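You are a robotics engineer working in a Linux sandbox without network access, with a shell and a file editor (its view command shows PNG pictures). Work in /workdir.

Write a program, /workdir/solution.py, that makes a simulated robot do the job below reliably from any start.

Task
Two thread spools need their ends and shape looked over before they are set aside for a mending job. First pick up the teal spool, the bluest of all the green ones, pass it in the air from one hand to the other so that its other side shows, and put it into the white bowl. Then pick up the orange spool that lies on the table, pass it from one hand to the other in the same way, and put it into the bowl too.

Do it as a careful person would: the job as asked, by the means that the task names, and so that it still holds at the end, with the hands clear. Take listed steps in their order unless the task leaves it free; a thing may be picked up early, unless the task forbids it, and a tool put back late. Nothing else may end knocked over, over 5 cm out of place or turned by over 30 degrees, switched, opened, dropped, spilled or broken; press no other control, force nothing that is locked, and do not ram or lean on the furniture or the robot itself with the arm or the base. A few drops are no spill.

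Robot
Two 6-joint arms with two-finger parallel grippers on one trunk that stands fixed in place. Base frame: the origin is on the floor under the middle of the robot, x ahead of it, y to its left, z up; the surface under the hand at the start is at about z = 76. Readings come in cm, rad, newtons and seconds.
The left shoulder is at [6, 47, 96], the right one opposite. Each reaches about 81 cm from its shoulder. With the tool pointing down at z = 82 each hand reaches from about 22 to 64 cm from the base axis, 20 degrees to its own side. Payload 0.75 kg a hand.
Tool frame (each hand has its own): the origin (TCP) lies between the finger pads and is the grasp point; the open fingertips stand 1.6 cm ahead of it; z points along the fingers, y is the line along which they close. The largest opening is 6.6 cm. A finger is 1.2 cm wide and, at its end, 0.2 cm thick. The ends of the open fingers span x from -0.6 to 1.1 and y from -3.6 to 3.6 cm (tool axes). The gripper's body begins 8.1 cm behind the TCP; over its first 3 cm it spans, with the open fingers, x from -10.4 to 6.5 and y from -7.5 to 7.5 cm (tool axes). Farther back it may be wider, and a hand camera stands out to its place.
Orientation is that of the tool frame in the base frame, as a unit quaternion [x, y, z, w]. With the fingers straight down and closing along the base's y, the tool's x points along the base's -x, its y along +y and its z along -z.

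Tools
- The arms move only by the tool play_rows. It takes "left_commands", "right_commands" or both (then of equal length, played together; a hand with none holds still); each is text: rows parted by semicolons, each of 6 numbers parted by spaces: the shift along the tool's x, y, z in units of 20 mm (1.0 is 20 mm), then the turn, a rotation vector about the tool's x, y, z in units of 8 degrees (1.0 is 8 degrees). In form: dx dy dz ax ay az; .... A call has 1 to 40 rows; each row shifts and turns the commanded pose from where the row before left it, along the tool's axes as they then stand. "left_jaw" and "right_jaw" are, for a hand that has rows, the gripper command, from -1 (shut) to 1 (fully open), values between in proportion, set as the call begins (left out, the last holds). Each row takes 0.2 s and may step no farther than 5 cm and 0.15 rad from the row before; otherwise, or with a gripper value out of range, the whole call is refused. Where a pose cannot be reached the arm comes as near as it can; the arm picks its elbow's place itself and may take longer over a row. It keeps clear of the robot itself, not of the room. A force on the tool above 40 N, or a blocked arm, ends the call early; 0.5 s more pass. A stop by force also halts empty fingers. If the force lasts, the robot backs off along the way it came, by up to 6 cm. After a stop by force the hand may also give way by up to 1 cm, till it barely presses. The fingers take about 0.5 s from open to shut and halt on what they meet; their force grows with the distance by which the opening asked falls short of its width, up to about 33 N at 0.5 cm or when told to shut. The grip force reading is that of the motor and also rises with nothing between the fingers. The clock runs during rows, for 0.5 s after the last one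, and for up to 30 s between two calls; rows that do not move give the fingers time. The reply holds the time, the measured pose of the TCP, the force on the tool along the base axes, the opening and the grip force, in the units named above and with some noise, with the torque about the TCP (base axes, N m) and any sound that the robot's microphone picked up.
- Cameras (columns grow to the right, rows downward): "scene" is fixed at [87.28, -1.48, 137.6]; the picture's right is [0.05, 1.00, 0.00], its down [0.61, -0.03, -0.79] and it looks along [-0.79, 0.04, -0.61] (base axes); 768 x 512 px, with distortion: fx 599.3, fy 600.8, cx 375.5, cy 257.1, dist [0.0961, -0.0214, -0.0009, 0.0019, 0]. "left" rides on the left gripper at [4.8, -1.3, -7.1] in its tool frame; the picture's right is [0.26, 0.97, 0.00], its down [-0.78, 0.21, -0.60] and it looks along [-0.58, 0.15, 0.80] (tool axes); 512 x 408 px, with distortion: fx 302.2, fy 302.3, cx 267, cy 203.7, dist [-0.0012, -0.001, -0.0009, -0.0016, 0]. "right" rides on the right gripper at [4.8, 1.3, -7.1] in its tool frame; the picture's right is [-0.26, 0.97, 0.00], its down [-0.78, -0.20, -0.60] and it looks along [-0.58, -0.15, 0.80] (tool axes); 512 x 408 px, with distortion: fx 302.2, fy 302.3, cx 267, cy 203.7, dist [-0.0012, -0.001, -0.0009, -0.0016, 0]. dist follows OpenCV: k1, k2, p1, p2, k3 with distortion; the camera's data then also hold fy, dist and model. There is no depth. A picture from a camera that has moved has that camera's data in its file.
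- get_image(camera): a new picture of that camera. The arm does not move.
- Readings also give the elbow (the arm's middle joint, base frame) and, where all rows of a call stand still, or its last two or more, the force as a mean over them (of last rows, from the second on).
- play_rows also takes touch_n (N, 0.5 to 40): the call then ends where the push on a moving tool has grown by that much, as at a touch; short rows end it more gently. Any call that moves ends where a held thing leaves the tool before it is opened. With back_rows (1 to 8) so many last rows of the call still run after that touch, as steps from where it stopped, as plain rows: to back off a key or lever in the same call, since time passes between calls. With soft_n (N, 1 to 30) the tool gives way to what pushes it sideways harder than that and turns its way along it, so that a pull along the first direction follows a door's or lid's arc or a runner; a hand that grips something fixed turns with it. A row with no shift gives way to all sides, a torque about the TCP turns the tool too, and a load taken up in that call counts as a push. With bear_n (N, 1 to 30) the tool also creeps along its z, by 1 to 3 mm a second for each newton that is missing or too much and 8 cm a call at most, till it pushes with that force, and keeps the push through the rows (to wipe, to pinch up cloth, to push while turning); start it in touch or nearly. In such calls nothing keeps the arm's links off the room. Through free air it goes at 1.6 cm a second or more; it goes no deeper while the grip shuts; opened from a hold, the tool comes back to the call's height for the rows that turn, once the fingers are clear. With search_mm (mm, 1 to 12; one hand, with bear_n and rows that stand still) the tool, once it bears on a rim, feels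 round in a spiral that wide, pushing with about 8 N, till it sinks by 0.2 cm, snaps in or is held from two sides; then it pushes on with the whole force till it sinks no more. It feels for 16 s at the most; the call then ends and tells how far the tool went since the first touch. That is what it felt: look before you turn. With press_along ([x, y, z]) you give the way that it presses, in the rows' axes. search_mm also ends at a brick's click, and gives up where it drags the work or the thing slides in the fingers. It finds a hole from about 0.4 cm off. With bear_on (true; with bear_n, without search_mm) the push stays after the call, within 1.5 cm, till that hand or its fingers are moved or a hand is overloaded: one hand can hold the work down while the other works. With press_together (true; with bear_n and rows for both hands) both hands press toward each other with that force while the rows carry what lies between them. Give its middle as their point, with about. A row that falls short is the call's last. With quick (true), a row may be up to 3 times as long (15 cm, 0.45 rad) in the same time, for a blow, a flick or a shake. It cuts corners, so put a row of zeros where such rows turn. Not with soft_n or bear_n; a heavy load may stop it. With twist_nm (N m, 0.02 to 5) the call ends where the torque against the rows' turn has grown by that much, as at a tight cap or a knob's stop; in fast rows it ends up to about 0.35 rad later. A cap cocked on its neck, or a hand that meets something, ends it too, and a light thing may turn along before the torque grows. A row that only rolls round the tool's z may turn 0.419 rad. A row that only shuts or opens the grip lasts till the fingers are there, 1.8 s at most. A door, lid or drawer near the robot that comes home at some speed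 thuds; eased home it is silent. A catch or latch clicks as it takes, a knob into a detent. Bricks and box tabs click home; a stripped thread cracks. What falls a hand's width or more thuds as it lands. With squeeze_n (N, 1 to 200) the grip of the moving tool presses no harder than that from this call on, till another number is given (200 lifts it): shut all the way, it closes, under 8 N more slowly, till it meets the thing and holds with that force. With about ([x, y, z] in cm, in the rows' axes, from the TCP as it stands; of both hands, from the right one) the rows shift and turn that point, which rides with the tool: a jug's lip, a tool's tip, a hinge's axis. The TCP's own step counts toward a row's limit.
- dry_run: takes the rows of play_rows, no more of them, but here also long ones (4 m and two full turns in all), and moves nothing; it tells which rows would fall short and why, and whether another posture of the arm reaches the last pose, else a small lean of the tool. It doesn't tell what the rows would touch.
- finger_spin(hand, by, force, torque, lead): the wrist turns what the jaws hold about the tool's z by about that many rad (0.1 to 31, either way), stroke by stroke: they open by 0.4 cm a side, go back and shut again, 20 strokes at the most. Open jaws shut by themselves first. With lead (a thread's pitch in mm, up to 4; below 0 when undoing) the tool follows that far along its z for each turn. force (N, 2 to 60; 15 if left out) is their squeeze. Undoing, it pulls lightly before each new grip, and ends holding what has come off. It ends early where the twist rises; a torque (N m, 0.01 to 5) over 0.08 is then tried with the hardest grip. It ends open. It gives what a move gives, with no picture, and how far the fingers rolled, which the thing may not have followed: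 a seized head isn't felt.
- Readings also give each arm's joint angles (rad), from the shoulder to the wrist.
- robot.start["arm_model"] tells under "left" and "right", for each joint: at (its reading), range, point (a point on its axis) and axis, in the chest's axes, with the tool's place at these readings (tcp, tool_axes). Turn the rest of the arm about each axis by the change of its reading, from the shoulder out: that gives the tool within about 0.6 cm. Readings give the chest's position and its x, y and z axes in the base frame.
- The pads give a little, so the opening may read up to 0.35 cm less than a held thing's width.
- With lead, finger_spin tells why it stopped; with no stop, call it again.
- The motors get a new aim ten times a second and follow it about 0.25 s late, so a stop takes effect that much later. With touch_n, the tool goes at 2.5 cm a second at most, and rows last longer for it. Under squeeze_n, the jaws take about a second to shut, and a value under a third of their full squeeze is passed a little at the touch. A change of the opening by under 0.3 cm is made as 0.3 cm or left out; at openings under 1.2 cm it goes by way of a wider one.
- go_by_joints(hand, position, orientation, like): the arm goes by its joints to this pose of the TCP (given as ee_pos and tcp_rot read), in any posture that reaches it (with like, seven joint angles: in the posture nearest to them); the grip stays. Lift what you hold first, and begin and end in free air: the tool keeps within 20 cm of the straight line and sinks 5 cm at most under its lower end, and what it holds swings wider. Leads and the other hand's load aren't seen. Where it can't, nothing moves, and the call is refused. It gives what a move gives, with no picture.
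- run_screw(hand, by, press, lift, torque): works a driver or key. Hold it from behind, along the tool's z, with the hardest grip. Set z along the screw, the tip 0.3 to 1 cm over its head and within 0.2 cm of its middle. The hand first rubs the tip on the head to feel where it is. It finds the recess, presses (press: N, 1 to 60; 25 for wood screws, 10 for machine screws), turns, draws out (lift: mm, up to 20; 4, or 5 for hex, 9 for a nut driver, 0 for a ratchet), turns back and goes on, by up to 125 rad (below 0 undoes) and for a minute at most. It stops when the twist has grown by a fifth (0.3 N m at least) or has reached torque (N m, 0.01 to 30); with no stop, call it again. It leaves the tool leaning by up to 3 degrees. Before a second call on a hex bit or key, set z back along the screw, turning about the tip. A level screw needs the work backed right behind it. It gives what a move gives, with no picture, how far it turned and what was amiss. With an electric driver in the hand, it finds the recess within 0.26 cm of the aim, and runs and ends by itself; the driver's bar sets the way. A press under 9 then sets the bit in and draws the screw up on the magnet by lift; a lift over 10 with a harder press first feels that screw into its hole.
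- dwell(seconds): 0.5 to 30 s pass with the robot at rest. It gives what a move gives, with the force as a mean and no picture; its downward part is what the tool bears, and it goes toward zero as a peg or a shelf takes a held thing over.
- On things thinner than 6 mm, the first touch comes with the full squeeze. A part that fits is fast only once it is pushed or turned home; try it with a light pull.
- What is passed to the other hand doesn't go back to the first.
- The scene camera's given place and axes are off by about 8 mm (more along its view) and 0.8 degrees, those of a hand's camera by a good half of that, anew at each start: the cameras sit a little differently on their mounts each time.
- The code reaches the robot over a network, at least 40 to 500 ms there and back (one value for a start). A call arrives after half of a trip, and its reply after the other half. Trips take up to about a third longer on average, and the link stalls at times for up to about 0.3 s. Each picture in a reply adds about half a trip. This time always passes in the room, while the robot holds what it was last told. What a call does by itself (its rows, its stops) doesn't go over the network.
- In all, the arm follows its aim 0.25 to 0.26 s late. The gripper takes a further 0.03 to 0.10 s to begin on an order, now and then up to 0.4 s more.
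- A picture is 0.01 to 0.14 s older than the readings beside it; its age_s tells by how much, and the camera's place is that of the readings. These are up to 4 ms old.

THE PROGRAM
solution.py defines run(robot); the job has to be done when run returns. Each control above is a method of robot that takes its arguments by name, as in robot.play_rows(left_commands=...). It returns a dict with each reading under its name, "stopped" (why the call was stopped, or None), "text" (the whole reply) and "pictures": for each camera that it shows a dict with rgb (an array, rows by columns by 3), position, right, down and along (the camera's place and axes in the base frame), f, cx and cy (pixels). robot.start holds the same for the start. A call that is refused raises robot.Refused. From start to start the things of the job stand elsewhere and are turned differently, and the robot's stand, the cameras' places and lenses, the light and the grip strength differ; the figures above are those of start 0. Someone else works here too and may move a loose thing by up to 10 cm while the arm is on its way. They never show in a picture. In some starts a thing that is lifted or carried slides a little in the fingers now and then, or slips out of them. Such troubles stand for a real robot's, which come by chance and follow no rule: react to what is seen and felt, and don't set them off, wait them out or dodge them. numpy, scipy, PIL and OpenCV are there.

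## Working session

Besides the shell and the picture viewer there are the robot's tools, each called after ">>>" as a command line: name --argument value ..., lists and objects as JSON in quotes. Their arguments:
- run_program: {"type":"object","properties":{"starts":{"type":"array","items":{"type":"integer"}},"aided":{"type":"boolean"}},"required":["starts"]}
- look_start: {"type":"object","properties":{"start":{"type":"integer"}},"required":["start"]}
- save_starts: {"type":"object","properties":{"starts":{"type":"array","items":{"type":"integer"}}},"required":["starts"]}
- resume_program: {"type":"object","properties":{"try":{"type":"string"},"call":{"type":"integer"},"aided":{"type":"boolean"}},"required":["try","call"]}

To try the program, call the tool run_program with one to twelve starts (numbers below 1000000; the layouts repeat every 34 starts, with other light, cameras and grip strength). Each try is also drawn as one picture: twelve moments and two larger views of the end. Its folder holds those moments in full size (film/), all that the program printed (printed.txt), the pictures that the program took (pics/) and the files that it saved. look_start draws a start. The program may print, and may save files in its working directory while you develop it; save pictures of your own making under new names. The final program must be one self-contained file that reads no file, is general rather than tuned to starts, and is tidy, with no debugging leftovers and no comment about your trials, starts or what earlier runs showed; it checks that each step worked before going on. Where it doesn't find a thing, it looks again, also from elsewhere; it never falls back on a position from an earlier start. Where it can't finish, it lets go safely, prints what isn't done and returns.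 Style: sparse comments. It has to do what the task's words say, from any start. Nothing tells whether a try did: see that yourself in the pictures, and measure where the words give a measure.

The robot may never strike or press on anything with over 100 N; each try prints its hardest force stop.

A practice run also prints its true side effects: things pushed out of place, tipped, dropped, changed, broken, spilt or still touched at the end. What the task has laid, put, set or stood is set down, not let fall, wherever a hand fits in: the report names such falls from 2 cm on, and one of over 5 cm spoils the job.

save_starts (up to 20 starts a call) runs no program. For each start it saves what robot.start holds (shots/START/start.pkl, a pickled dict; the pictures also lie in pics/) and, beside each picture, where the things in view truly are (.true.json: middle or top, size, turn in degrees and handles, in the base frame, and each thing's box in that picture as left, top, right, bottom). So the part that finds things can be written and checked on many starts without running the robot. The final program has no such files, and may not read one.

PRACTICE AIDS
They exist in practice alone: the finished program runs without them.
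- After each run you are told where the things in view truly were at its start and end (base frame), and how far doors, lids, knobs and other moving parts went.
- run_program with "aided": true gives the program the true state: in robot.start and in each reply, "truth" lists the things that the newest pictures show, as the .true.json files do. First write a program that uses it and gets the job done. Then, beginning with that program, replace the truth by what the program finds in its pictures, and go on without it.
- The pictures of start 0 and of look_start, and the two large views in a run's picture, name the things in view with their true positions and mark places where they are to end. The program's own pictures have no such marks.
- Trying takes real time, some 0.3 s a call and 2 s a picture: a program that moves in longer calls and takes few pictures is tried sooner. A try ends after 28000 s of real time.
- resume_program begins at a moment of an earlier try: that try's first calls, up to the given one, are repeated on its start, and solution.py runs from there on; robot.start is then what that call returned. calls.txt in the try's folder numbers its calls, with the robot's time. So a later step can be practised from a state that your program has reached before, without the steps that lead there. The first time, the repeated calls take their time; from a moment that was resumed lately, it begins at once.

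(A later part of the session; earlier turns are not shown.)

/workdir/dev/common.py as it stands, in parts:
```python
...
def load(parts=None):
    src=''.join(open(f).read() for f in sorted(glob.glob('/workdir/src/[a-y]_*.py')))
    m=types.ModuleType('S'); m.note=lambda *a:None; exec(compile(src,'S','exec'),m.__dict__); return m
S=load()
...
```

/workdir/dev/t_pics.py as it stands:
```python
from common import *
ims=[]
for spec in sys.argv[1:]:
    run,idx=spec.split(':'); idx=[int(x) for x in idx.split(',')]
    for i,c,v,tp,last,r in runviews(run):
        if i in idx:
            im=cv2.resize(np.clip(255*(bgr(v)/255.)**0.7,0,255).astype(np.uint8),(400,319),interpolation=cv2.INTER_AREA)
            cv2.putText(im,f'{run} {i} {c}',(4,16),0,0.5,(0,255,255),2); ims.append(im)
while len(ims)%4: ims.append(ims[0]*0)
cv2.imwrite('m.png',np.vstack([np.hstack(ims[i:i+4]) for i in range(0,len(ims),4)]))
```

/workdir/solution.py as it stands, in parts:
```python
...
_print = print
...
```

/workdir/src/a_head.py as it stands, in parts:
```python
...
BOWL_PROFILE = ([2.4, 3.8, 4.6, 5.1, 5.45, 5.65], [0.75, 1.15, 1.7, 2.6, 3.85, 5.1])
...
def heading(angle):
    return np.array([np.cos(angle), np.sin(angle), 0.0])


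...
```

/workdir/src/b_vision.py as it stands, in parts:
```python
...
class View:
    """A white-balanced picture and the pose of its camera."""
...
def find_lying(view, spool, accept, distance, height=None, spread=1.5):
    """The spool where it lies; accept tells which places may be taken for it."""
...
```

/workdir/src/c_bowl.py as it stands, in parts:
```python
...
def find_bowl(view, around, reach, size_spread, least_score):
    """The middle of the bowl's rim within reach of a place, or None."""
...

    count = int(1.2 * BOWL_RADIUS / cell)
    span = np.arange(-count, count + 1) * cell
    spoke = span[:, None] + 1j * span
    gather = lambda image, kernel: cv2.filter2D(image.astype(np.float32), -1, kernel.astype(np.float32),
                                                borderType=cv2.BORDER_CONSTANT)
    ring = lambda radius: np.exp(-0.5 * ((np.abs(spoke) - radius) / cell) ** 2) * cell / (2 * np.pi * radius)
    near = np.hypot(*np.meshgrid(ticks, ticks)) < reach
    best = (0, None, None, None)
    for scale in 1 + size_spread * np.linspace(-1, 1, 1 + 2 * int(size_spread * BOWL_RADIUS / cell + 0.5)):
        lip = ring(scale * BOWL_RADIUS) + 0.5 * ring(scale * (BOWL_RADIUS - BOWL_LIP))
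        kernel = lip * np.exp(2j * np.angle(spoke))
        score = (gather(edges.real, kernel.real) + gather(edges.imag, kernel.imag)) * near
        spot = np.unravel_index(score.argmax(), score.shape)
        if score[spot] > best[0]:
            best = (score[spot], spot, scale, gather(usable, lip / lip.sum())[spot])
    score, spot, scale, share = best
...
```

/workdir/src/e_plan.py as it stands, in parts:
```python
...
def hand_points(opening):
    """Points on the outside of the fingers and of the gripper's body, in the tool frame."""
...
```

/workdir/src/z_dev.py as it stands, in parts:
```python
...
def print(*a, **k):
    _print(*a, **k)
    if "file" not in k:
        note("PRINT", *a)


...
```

```bash
cd /workdir/dev; cat > t_b3.py <<'E'
from common import *
D=[d for f in sorted(glob.glob('cache/*.pkl')) for d in pickle.load(open(f,'rb'))]
for d in D:
    if 'T' not in d['sp'] or (d['held'] and d['held'][0]=='T') or d['tp'][0][2]<83: continue
    v=S.View(d['pic'],d['W'],d['pose']); p,R=d['tp']
    b=S.find_bowl(v,d['bowl']+[.3,.3,0],3,0.04,0.15)
    if b is None: print('nobowl'); continue
    s=''
    for spread in (0.7,0.3):
        si=S.find_lying(v,S.TEAL,lambda q:True,np.linalg.norm(v.position-b)+2.5,78.5,spread)
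        s+='   '+(str(np.r_[(si.centre-b)[:2]-(d['sp']['T']-d['bowl'])[:2],si.centre[2]-78.5]) if si else 'None')
    print(d['run'],d['i'],d['c'][0],'z%.1f'%p[2],d['held'] and d['held'][0],(d['sp']['T']-d['bowl'])[:2],s)
E
python3 t_b3.py
```

```text
007_start1 55 l z89.7 None [0. 1.]    [-0.11 -0.11 -0.32]   [-0.13 -0.12 -0.26]
007_start3 42 l z88.9 None [0.2 0.5]    [-0.03  0.06 -0.03]   [-0.04  0.06 -0.03]
007_start3 71 r z89.0 O [0.2 0.5]    [-0.12  0.03 -0.24]   [-0.13  0.02 -0.19]
007_start3 73 r z84.6 O [0.2 0.5]    [-0.13  0.04 -0.22]   [-0.14  0.03 -0.2 ]
007_start3 83 r z88.7 None [0.2 1. ]    [-0.08  0.11 -0.6 ]   [-0.14  0.08 -0.49]
007_start6 44 l z89.9 None [-0.1  0.6]    [ 0.1   0.1  -0.26]   [ 0.09  0.1  -0.22]
007_start6 76 l z89.2 O [-0.1  0.6]    [-0.12 -0.06  0.18]   [-0.13 -0.06  0.15]
007_start6 78 l z85.9 O [-0.1  0.6]    None   None
007_start6 88 l z89.8 None [0.1 1.1]    [-0.06 -0.07  0.26]   [-0.06 -0.07  0.23]
008_start0 42 l z89.7 None [-0.2  0.8]    [-0.15 -0.2  -0.16]   [-0.15 -0.21 -0.14]
008_start0 76 r z89.4 O [-0.2  0.8]    [-0.19 -0.09  0.09]   [-0.19 -0.08  0.07]
008_start0 78 r z85.6 O [-0.2  0.8]    None   None
008_start0 88 r z90.1 None [-0.3  1.3]    [-0.24 -0.07  0.29]   [-0.25 -0.07  0.23]
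008_start1 46 l z89.9 None [0.1 0.9]    [-0.13 -0.09 -0.44]   [-0.16 -0.1  -0.36]
008_start1 80 l z88.6 O [0.2 0.9]    [-0.15 -0.04 -0.9 ]   [-0.11 -0.02 -0.74]
008_start1 82 l z84.3 O [0.2 0.9]    None   None
008_start1 92 l z89.3 None [0.1 1. ]    [-0.06 -0.02 -0.61]   [-0.05 -0.03 -0.51]
008_start2 51 l z89.0 None [0.6 0.3]    [-0.42  0.26 -0.06]   [-0.42  0.26 -0.05]
008_start2 86 l z88.8 O [0.6 0.3]    [ 0.02  0.08 -0.28]   [ 0.02  0.09 -0.24]
008_start2 88 l z88.8 O [0.6 0.3]    [-0.01  0.06 -0.31]   [-0.01  0.07 -0.26]
008_start2 90 l z89.5 O [0.6 0.3]    [-0.04  0.16 -0.59]   [-0.05  0.19 -0.42]
008_start2 92 l z84.3 O [0.6 0.3]    [-0.14  0.42 -0.47]   [-0.16  0.42 -0.42]
008_start4 42 l z89.7 None [0.1 0.8]    [-0.18  0.01 -0.06]   [-0.18  0.   -0.05]
008_start4 74 r z88.9 O [0.1 0.8]    [ 1.27  0.08 -0.59]   None
008_start4 76 r z84.8 O [0.1 0.8]    None   None
008_start4 86 r z89.2 None [0.1 1.3]    [-0.27 -0.06 -0.15]   [-0.28 -0.06 -0.13]
008_start5 44 l z89.4 None [-0.1  0.7]    [-0.01  0.05 -0.47]   [-0.04  0.04 -0.41]
008_start5 73 r z88.9 O [-0.1  0.7]    [-0.2  -0.72  0.82]   [-0.15 -0.69  0.69]
008_start5 75 r z84.7 O [-0.1  0.7]    None   None
008_start5 85 r z90.1 None [0. 1.]    [0.19 0.19 0.47]   [0.24 0.21 0.37]
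008_start8 53 l z89.9 None [0.  1.1]    [-0.12 -0.13 -0.39]   [-0.15 -0.14 -0.31]
008_start8 85 l z89.3 O [0.  1.1]    [-0.02 -0.09 -0.82]   [ 0.   -0.08 -0.58]
008_start8 87 l z85.2 O [0.  1.1]    None   None
```

```bash
cd /workdir; sed -n 94,103p runs/008_start2/calls.txt; cat src/[a-z]_*.py > solution.py; cat >> solution.py <<'E'


def run(robot):
    def show(r, tag):
        T = r.get("truth") or []
        _print(tag, [(t["name"][:6], t["centre"], t.get("tilt"), t.get("yaw")) for t in T if t["name"] in ("thread spool", "damping bowl")])
    show(robot.get_image(camera="left"), "start")
    for i in range(7):
        r = robot.play_rows(left_commands="0 0 -0.25 0 0 0; 0 0 -0.25 0 0 0")
        _print(r["left_ee_pos"], r["left_wrist_force"], r["left_opening"], r["left_gripper_force"])
        show(robot.get_image(camera="left"), i)
        robot.get_image(camera="scene")
E
```

```text
94 189.5 s play_rows
95 192.5 s play_rows
96 192.8 s get_image
97 194.1 s play_rows
98 194.3 s get_image
99 198.4 s play_rows
100 204.2 s play_rows
101 207.4 s play_rows
102 207.6 s get_image
103 208.4 s get_image
```

>>> resume_program --try "008_start2" --call 97 --aided true

```text
start 2: the program ran to its end; ended at 208 s after 22 calls; force stops 0; side effects: damping bowl was pushed out of place; spool orange is still touched; damping bowl is still touched; picture: runs/009_start2/film.png
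truly, at the start (base frame, cm): thread spool middle [44.6, -13.4, 77.8], turned -60.0 degrees; damping bowl middle [29.3, -4.1, 78.6], turned -169.0 degrees; thread spool middle [44.5, 0.5, 77.4], turned -60.0 degrees; moss green thread spool middle [56.8, 12.8, 77.5], turned 34.0 degrees; forest green thread spool middle [59.6, 14.5, 77.5], turned 33.0 degrees; lint roller middle [61.9, 24.6, 78.5], turned 1.0 degrees; forest green thread spool middle [60.1, 4.4, 77.5], turned 33.0 degrees; button middle [54.7, -26.2, 76.6], turned -90.0 degrees; forest green thread spool middle [62.8, 5.8, 77.5], turned 33.0 degrees; button middle [55.8, -28.9, 76.6], turned -40.0 degrees; taped bottle green thread spool middle [60.9, -3.4, 77.7], turned 34.0 degrees; button tray middle [57.0, -30.0, 76.9], turned -87.0 degrees; button middle [58.9, -26.6, 76.6], turned 60.0 degrees; button middle [54.9, -33.7, 76.6], turned 10.0 degrees; taped forest green thread spool middle [65.4, 7.6, 77.6], turned 33.0 degrees; felt patch middle [57.1, 33.5, 76.1], turned -85.0 degrees
truly, at the end (base frame, cm): thread spool middle [30.5, 0.3, 80.7], turned -127.0 degrees; damping bowl middle [30.0, -0.3, 80.8], turned -158.0 degrees; thread spool middle [29.4, -3.3, 81.9], turned -107.0 degrees; moss green thread spool middle [56.8, 12.8, 77.5], turned 34.0 degrees; forest green thread spool middle [60.1, 4.4, 77.5], turned 33.0 degrees; button middle [54.9, -33.7, 76.6], turned 10.0 degrees; tailors chalk middle [55.2, -41.9, 76.3], turned -70.0 degrees; button middle [54.7, -26.2, 76.6], turned -90.0 degrees; button middle [55.8, -28.9, 76.6], turned -40.0 degrees; button tray middle [57.0, -30.0, 76.9], turned -87.0 degrees; button middle [57.4, -31.2, 76.6], turned 110.0 degrees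; forest green thread spool middle [59.6, 14.5, 77.5], turned 33.0 degrees; button middle [59.2, -33.8, 76.6], turned 160.0 degrees; button middle [58.9, -26.6, 76.6], turned 60.0 degrees; lint roller middle [61.9, 24.6, 78.5], turned 1.0 degrees; tape dispenser middle [67.0, -43.0, 78.7], turned -8.0 degrees
truly, parts that move: stitch pattern dial turns from -60 (shut) to 60 (open) degrees: -60 at the start, -60 to -60 on the way, -60 at the end; power switch slides from 0 (shut) to 22 (open) mm: 0 at the start, 0 to 0 on the way, 0 at the end; lint roller drum turns from 0 (shut) to 360 (open) degrees: 0 at the start, 0 to 0 on the way, 0 at the end
start [('thread', [30.4, -2.6, 78.6], 92, -137.0), ('dampin', [29.7, -3.3, 78.6], 1, -164.0), ('thread', [28.7, -6.2, 79.4], 81, -112.0)]
[28.04, -5.37, 80.02] [10.2, -23.0, 5.6] 3.51 2.8
0 [('thread', [30.4, -2.4, 78.6], 93, -138.0), ('dampin', [29.6, -3.1, 78.6], 1, -164.0), ('thread', [28.7, -6.0, 79.4], 81, -111.0)]
[28.03, -4.87, 80.04] [8.7, -21.3, 1.8] 3.51 2.2
1 [('thread', [30.4, -1.9, 78.7], 94, -141.0), ('dampin', [29.5, -2.5, 78.6], 0, -163.0), ('thread', [28.7, -5.5, 79.4], 81, -111.0)]
[28.11, -4.37, 80.1] [9.4, -21.8, -3.4] 3.48 1.8
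2 [('thread', [30.5, -1.3, 78.7], 96, -143.0), ('dampin', [29.6, -2.0, 78.6], 0, -162.0), ('thread', [28.8, -4.9, 79.5], 81, -110.0)]
[28.35, -3.8, 80.15] [13.0, -23.3, -8.1] 3.51 3.0
3 [('thread', [30.0, -0.7, 78.5], 90, -128.0), ('dampin', [29.5, -1.3, 78.6], 1, -159.0), ('thread', [28.9, -4.3, 79.6], 81, -107.0)]
[28.46, -3.38, 80.66] [7.4, -14.3, -10.9] 3.48 1.9
4 [('thread', [30.1, -0.3, 78.8], 90, -129.0), ('dampin', [29.6, -0.8, 79.0], 2, -159.0), ('thread', [29.0, -3.9, 80.2], 82, -107.0)]
[28.7, -3.09, 81.51] [4.0, -6.8, -10.4] 3.48 1.7
5 [('thread', [30.3, 0.0, 79.7], 90, -128.0), ('dampin', [29.8, -0.5, 79.8], 2, -159.0), ('thread', [29.2, -3.6, 81.0], 81, -107.0)]
[28.91, -2.86, 82.41] [3.0, -6.0, -10.4] 3.48 2.0
6 [('thread', [30.5, 0.3, 80.6], 90, -128.0), ('dampin', [30.0, -0.3, 80.8], 1, -158.0), ('thread', [29.4, -3.3, 81.9], 80, -107.0)]
```

```bash
cd /workdir; ls runs/009_start2/pics | tail -12; python3 - <<'E'
import cv2,glob,numpy as np
L=sorted(glob.glob('runs/009_start2/pics/*_left.png')); Sc=sorted(glob.glob('runs/009_start2/pics/*_scene.png'))
g=lambda im:np.clip(255*(im/255.)**0.6,0,255).astype(np.uint8)
a=[g(cv2.imread(f)) for f in (L[-8],L[-4],L[-1])]
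b=[g(cv2.resize(cv2.imread(f)[240:400,250:450],(512,408),interpolation=cv2.INTER_CUBIC)) for f in (Sc[-7],Sc[-4],Sc[-1])]
cv2.imwrite('dev/m.png',np.vstack([np.hstack(a),np.hstack(b)]))
E
```

```text
138_left.json
138_left.png
139_scene.json
139_scene.png
141_left.json
141_left.png
142_scene.json
142_scene.png
144_left.json
144_left.png
145_scene.json
145_scene.png
```

View /workdir/dev/m.png

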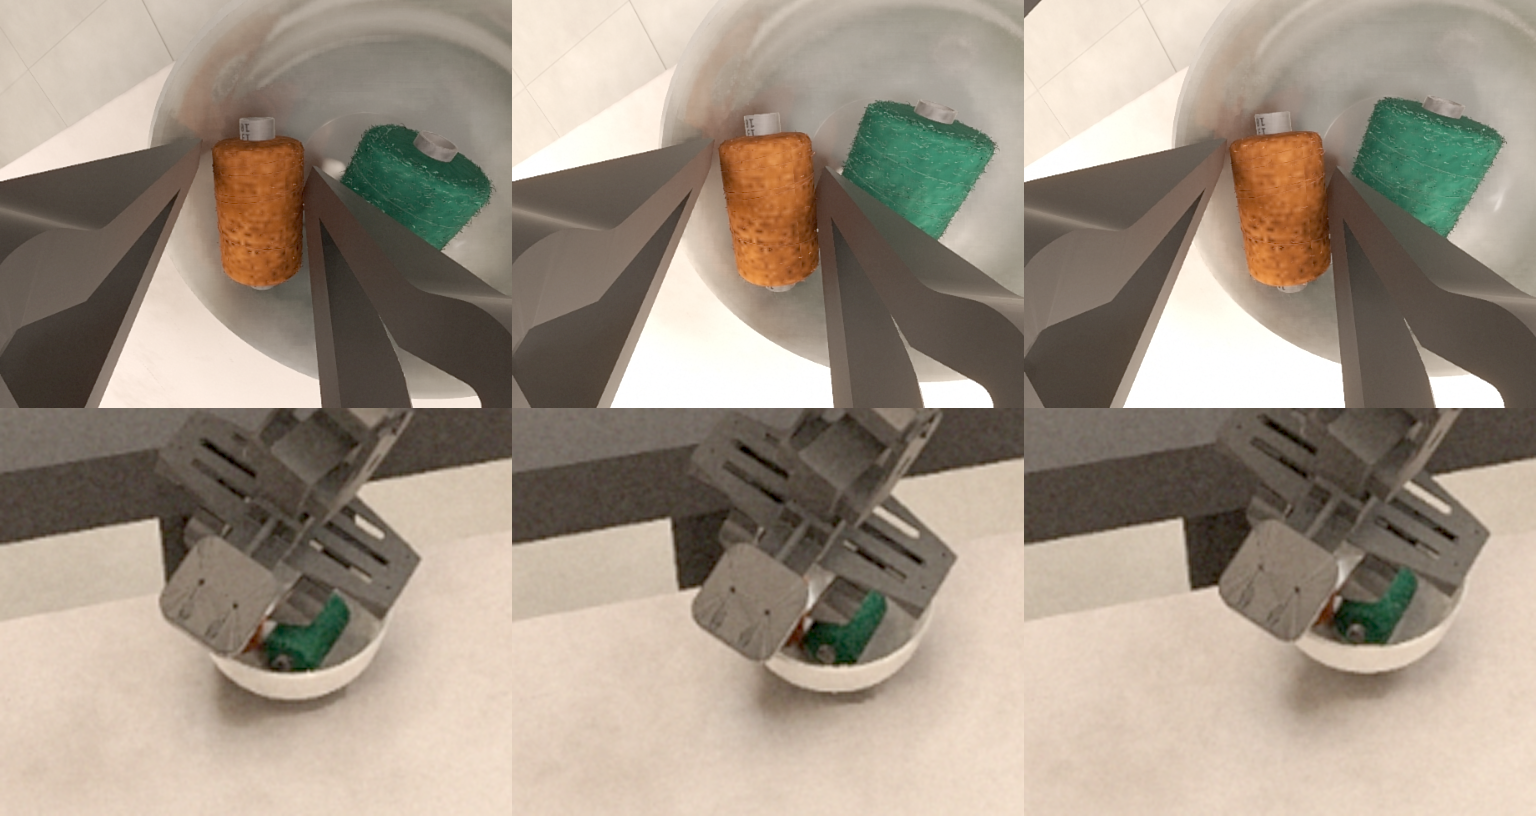

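```bash
cd /workdir; grep -v truth runs/008_start4/notes.txt | sed -n 12,26p | cut -c1-150; cat > solution.py <<'E'
import numpy as np
from scipy.spatial.transform import Rotation
np.set_printoptions(precision=2, suppress=True)
def run(robot):
    def state(r):
        T = r["truth"]
        b = [t for t in T if "bowl" in t["name"]][0]
        s = [t for t in T if t["name"] == "thread spool" and t["size"][0] > 3.2][0]
        return np.array(s["centre"]), np.array(b["centre"]), b["tilt"]
    st = {"r": robot.play_rows(left_commands="0 0 0 0 0 0")}
    robot.get_image(camera="left")
    def step(d, n=4):
        R = Rotation.from_quat(st["r"]["left_tcp_rot"]).as_matrix()
        row = " ".join("%.4f" % v for v in np.array(d) @ R / 2 / n) + " 0 0 0"
        st["r"] = robot.play_rows(left_commands=";".join([row] * n))
        return state(st["r"])
    def goto(w, z):
        s, b, _ = state(st["r"])
        for i in range(6):
            d = np.array([b[0] - s[0], b[1] + w - s[1], z - s[2]])
            if np.abs(d).max() < 0.15: break
            s, b, _ = step(d, 8)
    for z, side in ((81.6, 1), (80.9, -1), (80.2, 1), (79.5, -1), (78.9, 1)):
        goto(0, 82); goto(0, z)
        print("depth", z)
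        for i in range(7):
            s, b, t = step([0, 0.6 * side, 0], 3)
            print("  ", s - b * [1, 1, 0], b, t, st["r"]["left_wrist_force"])
        robot.get_image(camera="left")
        for i in range(2):
            s, b, t = step([0, -1.0 * side, 0], 3)
            print("  back", s - b * [1, 1, 0], b, t)
E
```

```text
[19 t=31] standoff Sight(centre=array([47.85,  1.17, 94.8 ]), axis=array([ 0.95,  0.31, -0.06]), hue=157.18698120117188)
[21 t=34] station [0.6, 0, -4.5] miss [0.02 0.56 0.21] centre [47.63  1.12 94.45] axis [ 0.99  0.01 -0.14] hue 157
[23 t=36] station [0, 0, 0] miss [-0.28 -0.23  0.04] centre [47.44  0.99 94.39] axis [ 0.99  0.01 -0.12] hue 157
[24 t=38] both 3.25 3.41
[28 t=46] in hand left [-1.5  -0.03  0.58] [ 1.    0.03 -0.09] 3.41
[30 t=55] in hand left [-1.52 -0.02  0.6 ] [ 0.99  0.02 -0.1 ] 3.41
[30 t=55] bowl score 0.29 share 0.35 scale 1.00
[30 t=55] bowl seen [35.78  2.39 81.  ]
[32 t=59] in hand left [-1.52 -0.02  0.61] [ 0.99  0.03 -0.1 ] 3.41
[32 t=59] bowl score 0.39 share 0.47 scale 0.97
[32 t=59] bowl seen [36.27  2.85 80.66]
[32 t=59] release at [ 0.15  0.9  -2.01] x [-1.  0.  0.] z [ 0.  0. -1.]
[35 t=65] release miss [ 0.05 -0.09 -0.01]
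[42 t=73] bowl score 0.58 share 0.70 scale 1.01
[42 t=73] bowl seen [35.82  2.67 80.82]
```

>>> resume_program --try "008_start4" --call 32 --aided true

```text
start 4: the program ran to its end; ended at 224 s after 100 calls; force stops 0; side effects: damping bowl was pushed out of place; spool c1 is still touched; picture: runs/010_start4/film.png
truly, at the start (base frame, cm): thread spool middle [49.6, -8.4, 77.8], turned -60.0 degrees; damping bowl middle [36.3, 2.2, 78.6], turned -135.0 degrees; thread spool middle [49.5, 5.5, 77.4], turned -60.0 degrees; moss green thread spool middle [61.8, 17.8, 77.5], turned 34.0 degrees; forest green thread spool middle [64.6, 19.5, 77.5], turned 33.0 degrees; forest green thread spool middle [65.1, 9.4, 77.5], turned 33.0 degrees; lint roller middle [66.9, 29.6, 78.5], turned 1.0 degrees; forest green thread spool middle [67.8, 10.8, 77.5], turned 33.0 degrees; taped bottle green thread spool middle [65.9, 1.6, 77.7], turned 34.0 degrees; button middle [59.7, -21.2, 76.6], turned -90.0 degrees; button middle [60.8, -23.9, 76.6], turned -40.0 degrees
truly, at the end (base frame, cm): thread spool middle [34.0, 6.2, 79.6], turned -93.0 degrees; damping bowl middle [33.5, 6.8, 78.6], turned -156.0 degrees; thread spool middle [49.5, 5.5, 77.4], turned -60.0 degrees; moss green thread spool middle [61.8, 17.8, 77.5], turned 34.0 degrees; taped bottle green thread spool middle [65.9, 1.6, 77.7], turned 34.0 degrees; tailors chalk middle [60.2, -36.9, 76.3], turned -70.0 degrees; button middle [59.9, -28.7, 76.6], turned 10.0 degrees; button middle [59.7, -21.2, 76.6], turned -90.0 degrees; button middle [60.8, -23.9, 76.6], turned -40.0 degrees; lint roller middle [66.9, 29.6, 78.5], turned 1.0 degrees; button middle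 [62.4, -26.2, 76.6], turned 110.0 degrees; button tray middle [62.0, -25.0, 76.9], turned -87.0 degrees; button middle [64.2, -28.8, 76.6], turned 160.0 degrees; button middle [63.9, -21.6, 76.6], turned 60.0 degrees
  [-0.2  0.5 80.7] [36.3  2.2 78.6] 0 [8.1, -13.9, 0.7]
   [-0.4  1.4 79.8] [36.3  2.2 78.6] 0 [11.7, -20.1, -0.1]
   [ 0.   1.7 79.8] [36.   2.4 78.6] 1 [12.5, -21.4, 0.2]
   [ 0.4  2.  79.8] [35.6  2.7 78.6] 2 [13.1, -20.1, 0.0]
   [ 0.6  2.2 79.8] [35.4  3.1 78.7] 3 [12.0, -19.2, 0.7]
   [ 0.8  2.3 79.8] [35.2  3.6 78.7] 4 [12.8, -18.9, 0.3]
   [ 0.7  2.4 79.9] [35.2  4.1 78.7] 4 [11.7, -18.7, 0.3]
  back [ 1.   1.8 80.6] [35.2  4.  78.6] 0
  back [ 1.   0.6 81.4] [35.2  4.  78.6] 0
depth 80.9
   [ 0.2 -0.7 81.6] [35.2  4.  78.6] 0 [-10.3, 18.3, 0.9]
   [ 0.2 -1.3 81.7] [35.2  4.  78.6] 0 [-11.4, 18.6, 0.0]
   [ 0.2 -1.9 81.7] [35.2  4.  78.6] 0 [-10.9, 19.5, 1.5]
   [ 0.2 -2.5 81.7] [35.2  4.  78.6] 0 [-11.4, 19.5, 1.4]
   [ 0.4 -3.1 81.7] [35.1  4.  78.6] 0 [-10.6, 20.5, 1.6]
   [ 0.5 -3.2 81.7] [35.   3.5 78.7] 2 [-11.6, 21.7, 0.9]
   [ 0.6 -3.3 81.8] [34.9  3.  78.7] 3 [-12.9, 21.5, 1.0]
  back [ 0.3 -2.4 80.4] [34.9  3.  78.6] 0
  back [ 0.1 -1.3 79.8] [34.9  3.  78.6] 0
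depth 80.2
   [ 0.   0.6 79.7] [34.9  3.  78.6] 0 [7.3, -13.4, 0.1]
   [-0.2  1.2 79. ] [34.9  3.1 78.7] 3 [11.8, -18.4, -0.8]
   [ 0.1  1.4 78.9] [34.5  3.5 78.7] 4 [11.0, -19.0, 0.4]
   [ 0.2  1.6 79. ] [34.4  4.  78.7] 4 [10.9, -18.8, -0.5]
   [ 0.2  1.6 79. ] [34.5  4.5 78.8] 5 [10.7, -18.0, -0.6]
   [ 0.2  1.6 79. ] [34.5  5.  78.8] 5 [9.4, -18.4, 0.9]
   [ 0.2  1.7 79. ] [34.5  5.6 78.8] 5 [10.9, -18.3, -0.1]
  back [ 0.5  1.1 79.7] [34.4  5.5 78.6] 0
  back [ 0.6  0.  80.5] [34.4  5.5 78.6] 0
depth 79.5
   [-0.2 -0.2 79.1] [34.4  5.5 78.6] 0 [-9.2, 15.7, 2.3]
   [-0.1 -0.8 79.1] [34.4  5.5 78.6] 0 [-10.0, 16.5, 2.3]
   [-0.1 -1.4 79.2] [34.4  5.5 78.6] 0 [-9.5, 16.8, 2.2]
   [ 0.3 -1.8 79.3] [34.1  5.3 78.6] 1 [-8.9, 18.5, 2.1]
   [ 0.5 -2.  79.3] [33.9  5.  78.6] 1 [-10.5, 19.2, 2.0]
   [ 0.6 -2.1 79.4] [33.8  4.4 78.6] 2 [-10.8, 18.5, 3.5]
   [ 0.5 -2.2 79.4] [33.9  3.9 78.7] 3 [-10.2, 19.9, 2.8]
  back [ 0.2 -1.6 78.9] [34.   3.8 78.7] 4
  back [ 0.2 -0.8 78.5] [34.   4.  78.6] 0
depth 78.9
   [-0.1  0.3 78.7] [33.9  4.1 78.6] 0 [7.3, -12.9, 0.2]
   [ 0.   0.7 78.6] [33.8  4.2 78.6] 0 [9.2, -19.1, -0.2]
   [ 0.3  0.9 78.6] [33.5  4.6 78.6] 0 [10.3, -16.4, -0.7]
   [ 0.3  0.9 78.6] [33.5  5.  78.6] 0 [9.7, -18.1, 0.3]
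   [ 0.3  1.  78.6] [33.5  5.6 78.6] 0 [9.4, -17.9, -0.3]
   [ 0.3  1.1 78.7] [33.5  6.1 78.6] 0 [9.3, -17.1, 0.0]
   [ 0.3  1.1 78.7] [33.5  6.7 78.6] 0 [9.9, -17.2, -0.5]
  back [ 0.5  0.5 79.4] [33.5  6.8 78.6] 0
  back [ 0.5 -0.6 79.6] [33.5  6.8 78.6] 0
```

```bash
cd /workdir; cat > solution.py <<'E'
import numpy as np
np.set_printoptions(precision=2, suppress=True)
def run(robot):
    def show(r, tag):
        T = r.get("truth") or []
        print(tag, r["left_ee_pos"], r["left_opening"], r["left_gripper_force"], [(t["centre"], t.get("tilt"), t.get("yaw")) for t in T if t["name"] in ("thread spool", "damping bowl")])
    robot.get_image(camera="left")
    show(robot.play_rows(left_commands="0 0 0 0 0 0"), "start")
    show(robot.play_rows(left_commands=";".join(["0 0 -0.25 0 0 0"] * 12)), "up")
    robot.get_image(camera="left")
    for o in (3.9, 4.3, 3.9, 3.4, 2.8, 0):
        show(robot.play_rows(left_commands="0 0 0 0 0 0", left_jaw=2 * o / 6.6 - 1), o)
        robot.get_image(camera="left")
E
cd dev; cat > t_geo.py <<'E'
from common import *
for run,i in (('008_start2',96),('008_start8',91),('008_start5',79),('007_start3',77),('008_start4',80),('008_start1',86),('008_start0',82),('007_start6',82)):
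    d=[d for d in pickle.load(open(f'cache/{run}.pkl','rb')) if d['i']==i][0]
    p,R=d['tp']; p=p+d['held'][2]-d['held'][1]
    P=p+S.hand_points(d['op'])[:40]@R.T-d['bowl']
    r=np.hypot(P[:,0],P[:,1]); z=P[:,2]+5.1
    rw=np.interp(z,S.BOWL_PROFILE[1],S.BOWL_PROFILE[0]); gap=np.where(z<5.2,rw-r,9)
    k=gap.argmin()
    print(run,'tips r',r[:4],'z',z[:4],'least gap %.2f at point %d z %.2f'%(gap[k],k,z[k]))
E
python3 t_geo.py
```

```text
008_start2 tips r [4.24 4.3  1.07 1.27] z [3.86 3.84 2.89 2.88] least gap 1.15 at point 1 z 3.84
008_start8 tips r [4.28 4.47 1.09 1.75] z [2.71 2.88 2.24 2.4 ] least gap 0.62 at point 13 z 5.12
008_start5 tips r [2.08 2.39 1.09 1.61] z [3.37 3.37 4.31 4.31] least gap 1.77 at point 13 z 5.12
007_start3 tips r [2.75 3.04 0.72 1.59] z [3.53 3.36 4.44 4.27] least gap 0.97 at point 13 z 5.01
008_start4 tips r [1.56 2.41 4.19 4.58] z [2.73 3.06 2.73 3.06] least gap 0.42 at point 15 z 5.18
008_start1 tips r [4.36 4.71 1.77 2.57] z [3.88 4.21 3.44 3.77] least gap 0.79 at point 5 z 4.95
008_start0 tips r [1.57 2.32 4.48 4.79] z [3.07 3.23 3.09 3.25] least gap 0.25 at point 11 z 4.69
007_start6 tips r [4.7  5.06 2.13 2.88] z [3.64 3.97 3.22 3.56] least gap 0.41 at point 1 z 3.97
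```

>>> resume_program --try "008_start2" --call 97 --aided true

```text
start 2: the program ran to its end; ended at 209 s after 16 calls; force stops 0; side effects: spool orange is still touched; picture: runs/011_start2/film.png
truly, at the start (base frame, cm): thread spool middle [44.6, -13.4, 77.8], turned -60.0 degrees; damping bowl middle [29.3, -4.1, 78.6], turned -169.0 degrees; thread spool middle [44.5, 0.5, 77.4], turned -60.0 degrees; moss green thread spool middle [56.8, 12.8, 77.5], turned 34.0 degrees; forest green thread spool middle [59.6, 14.5, 77.5], turned 33.0 degrees; lint roller middle [61.9, 24.6, 78.5], turned 1.0 degrees; forest green thread spool middle [60.1, 4.4, 77.5], turned 33.0 degrees; button middle [54.7, -26.2, 76.6], turned -90.0 degrees; forest green thread spool middle [62.8, 5.8, 77.5], turned 33.0 degrees; button middle [55.8, -28.9, 76.6], turned -40.0 degrees; taped bottle green thread spool middle [60.9, -3.4, 77.7], turned 34.0 degrees; button tray middle [57.0, -30.0, 76.9], turned -87.0 degrees; button middle [58.9, -26.6, 76.6], turned 60.0 degrees; button middle [54.9, -33.7, 76.6], turned 10.0 degrees; taped forest green thread spool middle [65.4, 7.6, 77.6], turned 33.0 degrees; felt patch middle [57.1, 33.5, 76.1], turned -85.0 degrees
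truly, at the end (base frame, cm): thread spool middle [28.8, -0.2, 78.5], turned 69.0 degrees; damping bowl middle [29.0, 0.7, 78.6], turned -139.0 degrees; thread spool middle [28.4, -3.1, 82.2], turned 176.0 degrees; forest green thread spool middle [60.1, 4.4, 77.5], turned 33.0 degrees; moss green thread spool middle [56.8, 12.8, 77.5], turned 34.0 degrees; button middle [54.9, -33.7, 76.6], turned 10.0 degrees; tailors chalk middle [55.2, -41.9, 76.3], turned -70.0 degrees; button middle [54.7, -26.2, 76.6], turned -90.0 degrees; button middle [55.8, -28.9, 76.6], turned -40.0 degrees; button tray middle [57.0, -30.0, 76.9], turned -87.0 degrees; button middle [57.4, -31.2, 76.6], turned 110.0 degrees; forest green thread spool middle [59.6, 14.5, 77.5], turned 33.0 degrees; button middle [59.2, -33.8, 76.6], turned 160.0 degrees; button middle [58.9, -26.6, 76.6], turned 60.0 degrees; lint roller middle [61.9, 24.6, 78.5], turned 1.0 degrees; tape dispenser middle [67.0, -43.0, 78.7], turned -8.0 degrees
start [28.03, -5.57, 80.0] 3.51 2.5 [([30.5, -2.6, 78.6], 92, -137.0), ([29.7, -3.3, 78.6], 1, -164.0), ([28.8, -6.2, 79.4], 81, -112.0)]
up [28.83, -3.23, 81.71] 3.51 2.3 [([30.4, -0.2, 79.8], 90, -130.0), ([29.9, -0.7, 80.0], 3, -159.0), ([29.3, -3.7, 81.1], 84, -107.0)]
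3.9 [28.8, -3.08, 81.79] 3.81 0.2 [([30.5, 0.1, 80.0], 90, -129.0), ([29.8, -0.6, 80.2], 2, -158.0), ([29.2, -3.5, 80.9], 82, -108.0)]
4.3 [28.86, -3.03, 81.86] 4.02 0.1 [([30.6, 0.1, 79.9], 89, -127.0), ([29.8, -0.7, 80.0], 4, -159.0), ([29.3, -3.4, 80.7], 86, -109.0)]
3.9 [28.86, -3.04, 81.9] 4.02 0.1 [([30.6, 0.1, 80.0], 89, -127.0), ([29.8, -0.7, 80.1], 4, -159.0), ([29.3, -3.4, 80.7], 86, -109.0)]
3.4 [28.85, -3.01, 81.95] 3.33 0.1 [([30.1, 0.7, 80.7], 89, -92.0), ([29.4, 0.0, 80.6], 4, -150.0), ([28.6, -3.0, 81.6], 58, -164.0)]
2.8 [28.9, -3.13, 82.14] 2.85 5.2 [([28.8, -0.2, 78.5], 90, 69.0), ([29.0, 0.7, 78.6], 0, -139.0), ([28.4, -3.1, 82.1], 54, 177.0)]
0 [28.9, -3.16, 82.21] 2.79 25.9 [([28.8, -0.2, 78.5], 90, 69.0), ([29.0, 0.7, 78.6], 0, -139.0), ([28.4, -3.1, 82.2], 54, 176.0)]
```

```bash
cd /workdir; grep -h "release miss" runs/00[78]*/notes.txt | cut -c1-80; grep -B4 -A1 "bowl isn't" runs/008_start8/notes.txt | cut -c1-170; cd dev; cat > t_b4.py <<'E'
from common import *
D=[d for f in sorted(glob.glob('cache/*.pkl')) for d in pickle.load(open(f,'rb'))]
last=[]
S.note=lambda *a:last.append(a[0])
rng=np.random.default_rng(0)
for d in D:
    if not d['held']: continue
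    v=S.View(d['pic'],d['W'],d['pose']); p,R=d['tp']
    sp=1.0/(v.position[2]-81.1)
    S.find_bowl(v,d['bowl']+[.3,.3,0],2,min(sp,.12),0.0); t=last[-1]
    f=[]
    for a in range(4):
        S.find_bowl(v,d['bowl']+S.heading(a*1.57+.5)*rng.uniform(4,7),2,min(sp,.12),0.0); w=last[-1].split(); f.append(w[2]+'/'+w[4])
    print(d['run'],d['i'],'z%.1f'%p[2],d['held'][0],t,f)
E
python3 t_b4.py | sort -k3
```

```text
[48 t=96] release miss [-0.05  0.12 -0.12]
[35 t=72] release miss [ 0.15 -0.1   0.44]
[76 t=153] release miss [0.15 0.17 0.55]
[37 t=71] release miss [ 0.04 -0.13  0.01]
[81 t=149] release miss [-0.05 -0.05  0.09]
[35 t=68] release miss [-0.03  0.   -0.16]
[81 t=153] release miss [ 0.07 -0.16 -0.04]
[39 t=78] release miss [-0.08 -0.16  0.19]
[85 t=170] release miss [-0.01 -0.17  0.15]
[44 t=86] release miss [-0.02  0.02  0.14]
[95 t=192] release miss [ 0.07 -0.53  1.03]
[35 t=65] release miss [ 0.05 -0.09 -0.01]
[79 t=147] release miss [ 0.05 -0.06  0.03]
[37 t=69] release miss [-0.07  0.11  0.01]
[78 t=142] release miss [-0.11  0.42  0.72]
[46 t=82] release miss [ 0.03  0.07 -0.04]
[90 t=161] release miss [-0.12 -0.2   0.64]
[36 t=64]    truth left [('thread', [30.5, 11.2, 84.7]), ('dampin', [29.7, 9.1, 78.6]), ('thread', [44.5, 5.5, 77.4])]
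[36 t=64] in hand left [-0.81 -0.01  0.51] [ 0.98  0.01 -0.19] 3.39
[36 t=64] bowl score 0.15 share 0.19 scale 0.98
[36 t=64] bowl seen None
[36 t=64] PRINT teal spool: the bowl isn't where it was
[38 t=67]    truth scene [('thread', [30.3, 11.0, 92.8]), ('dampin', [29.7, 9.1, 78.6]), ('thread', [44.5, 5.5, 77.4])]
008_start0 36 z79.2 T bowl score 0.26 share 0.34 scale 0.89 ['0.06/0.09', '0.12/0.30', '0.04/0.12', '0.06/0.06']
007_start1 49 z79.3 T bowl score 0.46 share 0.43 scale 0.98 ['0.07/0.19', '0.04/0.31', '0.03/0.09', '0.11/0.33']
007_start3 36 z79.4 T bowl score 0.43 share 0.52 scale 0.92 ['0.14/0.56', '0.12/0.41', '0.03/0.13', '0.06/0.06']
007_start6 38 z79.6 T bowl score 0.44 share 0.55 scale 0.89 ['0.09/0.31', '0.07/0.26', '0.04/0.14', '0.06/0.05']
007_start6 82 z81.0 O bowl score 0.35 share 0.39 scale 0.99 ['0.03/0.13', '0.01/0.17', '0.08/0.18', '0.17/0.43']
007_start3 77 z81.3 O bowl score 0.38 share 0.44 scale 0.93 ['0.03/0.41', '0.06/0.26', '0.05/0.22', '0.13/0.63']
007_start3 73 z84.6 O bowl score 0.39 share 0.44 scale 0.95 ['0.04/0.43', '0.04/0.36', '0.12/0.35', '0.15/0.56']
008_start0 32 z84.7 T bowl score 0.26 share 0.33 scale 0.99 ['0.06/0.23', '0.04/0.24', '0.06/0.25', '0.00/0.09']
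007_start1 45 z84.7 T bowl score 0.38 share 0.44 scale 0.98 ['0.02/0.39', '0.03/0.32', '0.08/0.33', '0.05/0.41']
007_start6 34 z85.0 T bowl score 0.36 share 0.37 scale 0.99 ['0.02/0.55', '0.09/0.34', '0.06/0.24', '0.05/0.34']
007_start3 32 z85.2 T bowl score 0.36 share 0.40 scale 0.97 ['0.03/0.24', '0.07/0.37', '0.06/0.24', '0.03/0.14']
007_start6 78 z85.9 O bowl score 0.47 share 0.52 scale 0.99 ['0.05/0.26', '0.15/0.50', '0.09/0.42', '0.15/0.59']
007_start3 71 z89.0 O bowl score 0.47 share 0.48 scale 0.97 ['0.05/0.42', '0.02/0.41', '0.08/0.43', '0.02/0.49']
007_start6 76 z89.2 O bowl score 0.41 share 0.36 scale 1.03 ['0.17/0.47', '0.06/0.40', '0.02/0.15', '0.06/0.34']
008_start0 76 z89.4 O bowl score 0.43 share 0.45 scale 1.02 ['0.12/0.40', '0.05/0.55', '0.07/0.16', '0.11/0.43']
008_start0 30 z89.7 T bowl score 0.27 share 0.35 scale 0.96 ['0.09/0.50', '0.07/0.29', '0.12/0.34', '0.04/0.22']
007_start6 32 z89.9 T bowl score 0.37 share 0.36 scale 1.01 ['0.07/0.49', '0.06/0.39', '0.05/0.45', '0.05/0.36']
007_start3 30 z89.9 T bowl score 0.39 share 0.44 scale 1.00 ['0.04/0.23', '0.17/0.53', '0.04/0.37', '0.09/0.43']
007_start1 43 z90.0 T bowl score 0.38 share 0.42 scale 1.00 ['0.09/0.57', '0.07/0.45', '0.17/0.51', '0.11/0.42']Traceback (most recent call last):
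  File "/workdir/dev/t_b4.py", line 13, in <module>
    S.find_bowl(v,d['bowl']+S.heading(a*1.57+.5)*rng.uniform(4,7),2,min(sp,.12),0.0); w=last[-1].split(); f.append(w[2]+'/'+w[4])
    ~~~~~~~~~~~^^^^^^^^^^^^^^^^^^^^^^^^^^^^^^^^^^^^^^^^^^^^^^^^^^^^^^^^^^^^^^^^^^^^^
  File "S", line 385, in find_bowl
TypeError: unsupported operand type(s) for *: 'float' and 'NoneType'
```

```bash
cd /workdir/dev; sed -i 's/best = (0, None, None, None)/best = (0, None, 1, 0)/' ../src/c_bowl.py; python3 t_b4.py | sort -k3 | awk '{s=$7;h=$9; printf "%s %s %s %s  %.2f %.2f ratio %.2f sc %s ", $1,$2,$3,$4,s,h,s/h,$11; m=0; for(i=12;i<=15;i++){gsub(/[\[\]\047,]/,"",$i); split($i,a,"/"); if(a[1]>0.1 && a[1]/a[2]>m) m=a[1]/a[2]}; print "false",m}'; python3 t_pics.py 008_start8:34,36,41,43
```

```text
008_start0 36 z79.2 T  0.26 0.34 ratio 0.76 sc 0.89 false 0.4
008_start2 45 z79.2 T  0.30 0.48 ratio 0.62 sc 0.95 false 0
008_start5 38 z79.2 T  0.34 0.51 ratio 0.67 sc 0.90 false 0.244444
008_start4 36 z79.2 T  0.40 0.50 ratio 0.80 sc 0.88 false 0
007_start1 49 z79.3 T  0.46 0.43 ratio 1.07 sc 0.98 false 0.333333
008_start8 47 z79.4 T  0.28 0.30 ratio 0.93 sc 0.99 false 0
007_start3 36 z79.4 T  0.43 0.52 ratio 0.83 sc 0.92 false 0.292683
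008_start1 40 z79.6 T  0.37 0.42 ratio 0.88 sc 0.97 false 0
007_start6 38 z79.6 T  0.44 0.55 ratio 0.80 sc 0.89 false 0
008_start8 91 z79.8 O  0.28 0.43 ratio 0.65 sc 0.89 false 0.206897
008_start2 96 z80.1 O  0.34 0.41 ratio 0.83 sc 0.88 false 0
008_start4 80 z80.2 O  0.36 0.35 ratio 1.03 sc 0.93 false 0
008_start1 86 z80.4 O  0.39 0.49 ratio 0.80 sc 0.92 false 0
008_start0 82 z80.8 O  0.43 0.65 ratio 0.66 sc 0.92 false 0
007_start6 82 z81.0 O  0.35 0.39 ratio 0.90 sc 0.99 false 0.395349
007_start3 77 z81.3 O  0.38 0.44 ratio 0.86 sc 0.93 false 0.206349
008_start5 79 z82.1 O  0.32 0.36 ratio 0.89 sc 1.07 false 0.608696
008_start2 92 z84.3 O  0.40 0.49 ratio 0.82 sc 0.90 false 0.323529
008_start1 82 z84.3 O  0.49 0.65 ratio 0.75 sc 0.97 false 0
007_start3 73 z84.6 O  0.39 0.44 ratio 0.89 sc 0.95 false 0.342857
008_start5 75 z84.7 O  0.24 0.31 ratio 0.77 sc 1.05 false 0
008_start0 32 z84.7 T  0.26 0.33 ratio 0.79 sc 0.99 false 0
007_start1 45 z84.7 T  0.38 0.44 ratio 0.86 sc 0.98 false 0
008_start4 76 z84.8 O  0.51 0.64 ratio 0.80 sc 0.95 false 0.370968
008_start5 34 z84.8 T  0.26 0.31 ratio 0.84 sc 0.97 false 0
008_start2 41 z84.8 T  0.33 0.37 ratio 0.89 sc 0.94 false 0.371429
008_start8 43 z84.9 T  0.24 0.26 ratio 0.92 sc 0.98 false 0
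008_start4 32 z84.9 T  0.39 0.47 ratio 0.83 sc 0.96 false 0
007_start6 34 z85.0 T  0.36 0.37 ratio 0.97 sc 0.99 false 0
008_start8 87 z85.2 O  0.37 0.53 ratio 0.70 sc 0.97 false 0
008_start8 36 z85.2 T  0.16 0.19 ratio 0.84 sc 0.98 false 0
007_start3 32 z85.2 T  0.36 0.40 ratio 0.90 sc 0.97 false 0
008_start1 36 z85.3 T  0.40 0.39 ratio 1.03 sc 0.98 false 0.210526
008_start0 78 z85.6 O  0.55 0.59 ratio 0.93 sc 1.01 false 0
007_start6 78 z85.9 O  0.47 0.52 ratio 0.90 sc 0.99 false 0.3
008_start1 80 z88.6 O  0.54 0.46 ratio 1.17 sc 0.96 false 0.457627
008_start2 88 z88.8 O  0.51 0.44 ratio 1.16 sc 0.97 false 0.319149
008_start2 86 z88.8 O  0.51 0.44 ratio 1.16 sc 0.98 false 0.288889
008_start5 73 z88.9 O  0.28 0.31 ratio 0.90 sc 1.07 false 0
008_start4 74 z88.9 O  0.46 0.44 ratio 1.05 sc 0.98 false 0.211538
007_start3 71 z89.0 O  0.47 0.48 ratio 0.98 sc 0.97 false 0
007_start6 76 z89.2 O  0.41 0.36 ratio 1.14 sc 1.03 false 0.361702
008_start5 32 z89.2 T  0.26 0.33 ratio 0.79 sc 0.97 false 0.325
008_start8 85 z89.3 O  0.33 0.35 ratio 0.94 sc 0.98 false 0.372549
008_start0 76 z89.4 O  0.43 0.45 ratio 0.96 sc 1.02 false 0.3
008_start2 39 z89.4 T  0.42 0.46 ratio 0.91 sc 0.97 false 0.269231
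008_start2 90 z89.5 O  0.65 0.54 ratio 1.20 sc 0.96 false 0.38
008_start4 30 z89.5 T  0.27 0.35 ratio 0.77 sc 1.00 false 0
008_start0 30 z89.7 T  0.27 0.35 ratio 0.77 sc 0.96 false 0.352941
007_start6 32 z89.9 T  0.37 0.36 ratio 1.03 sc 1.01 false 0
007_start3 30 z89.9 T  0.39 0.44 ratio 0.89 sc 1.00 false 0.320755
008_start8 34 z90.0 T  0.27 0.32 ratio 0.84 sc 1.00 false 0
008_start8 41 z90.0 T  0.27 0.33 ratio 0.82 sc 0.98 false 0.244898
007_start1 43 z90.0 T  0.38 0.42 ratio 0.90 sc 1.00 false 0.333333
008_start1 34 z90.1 T  0.40 0.40 ratio 1.00 sc 1.00 false 0.245614
008_start8 39 z93.3 T  0.27 0.35 ratio 0.77 sc 0.99 false 0.352941
```

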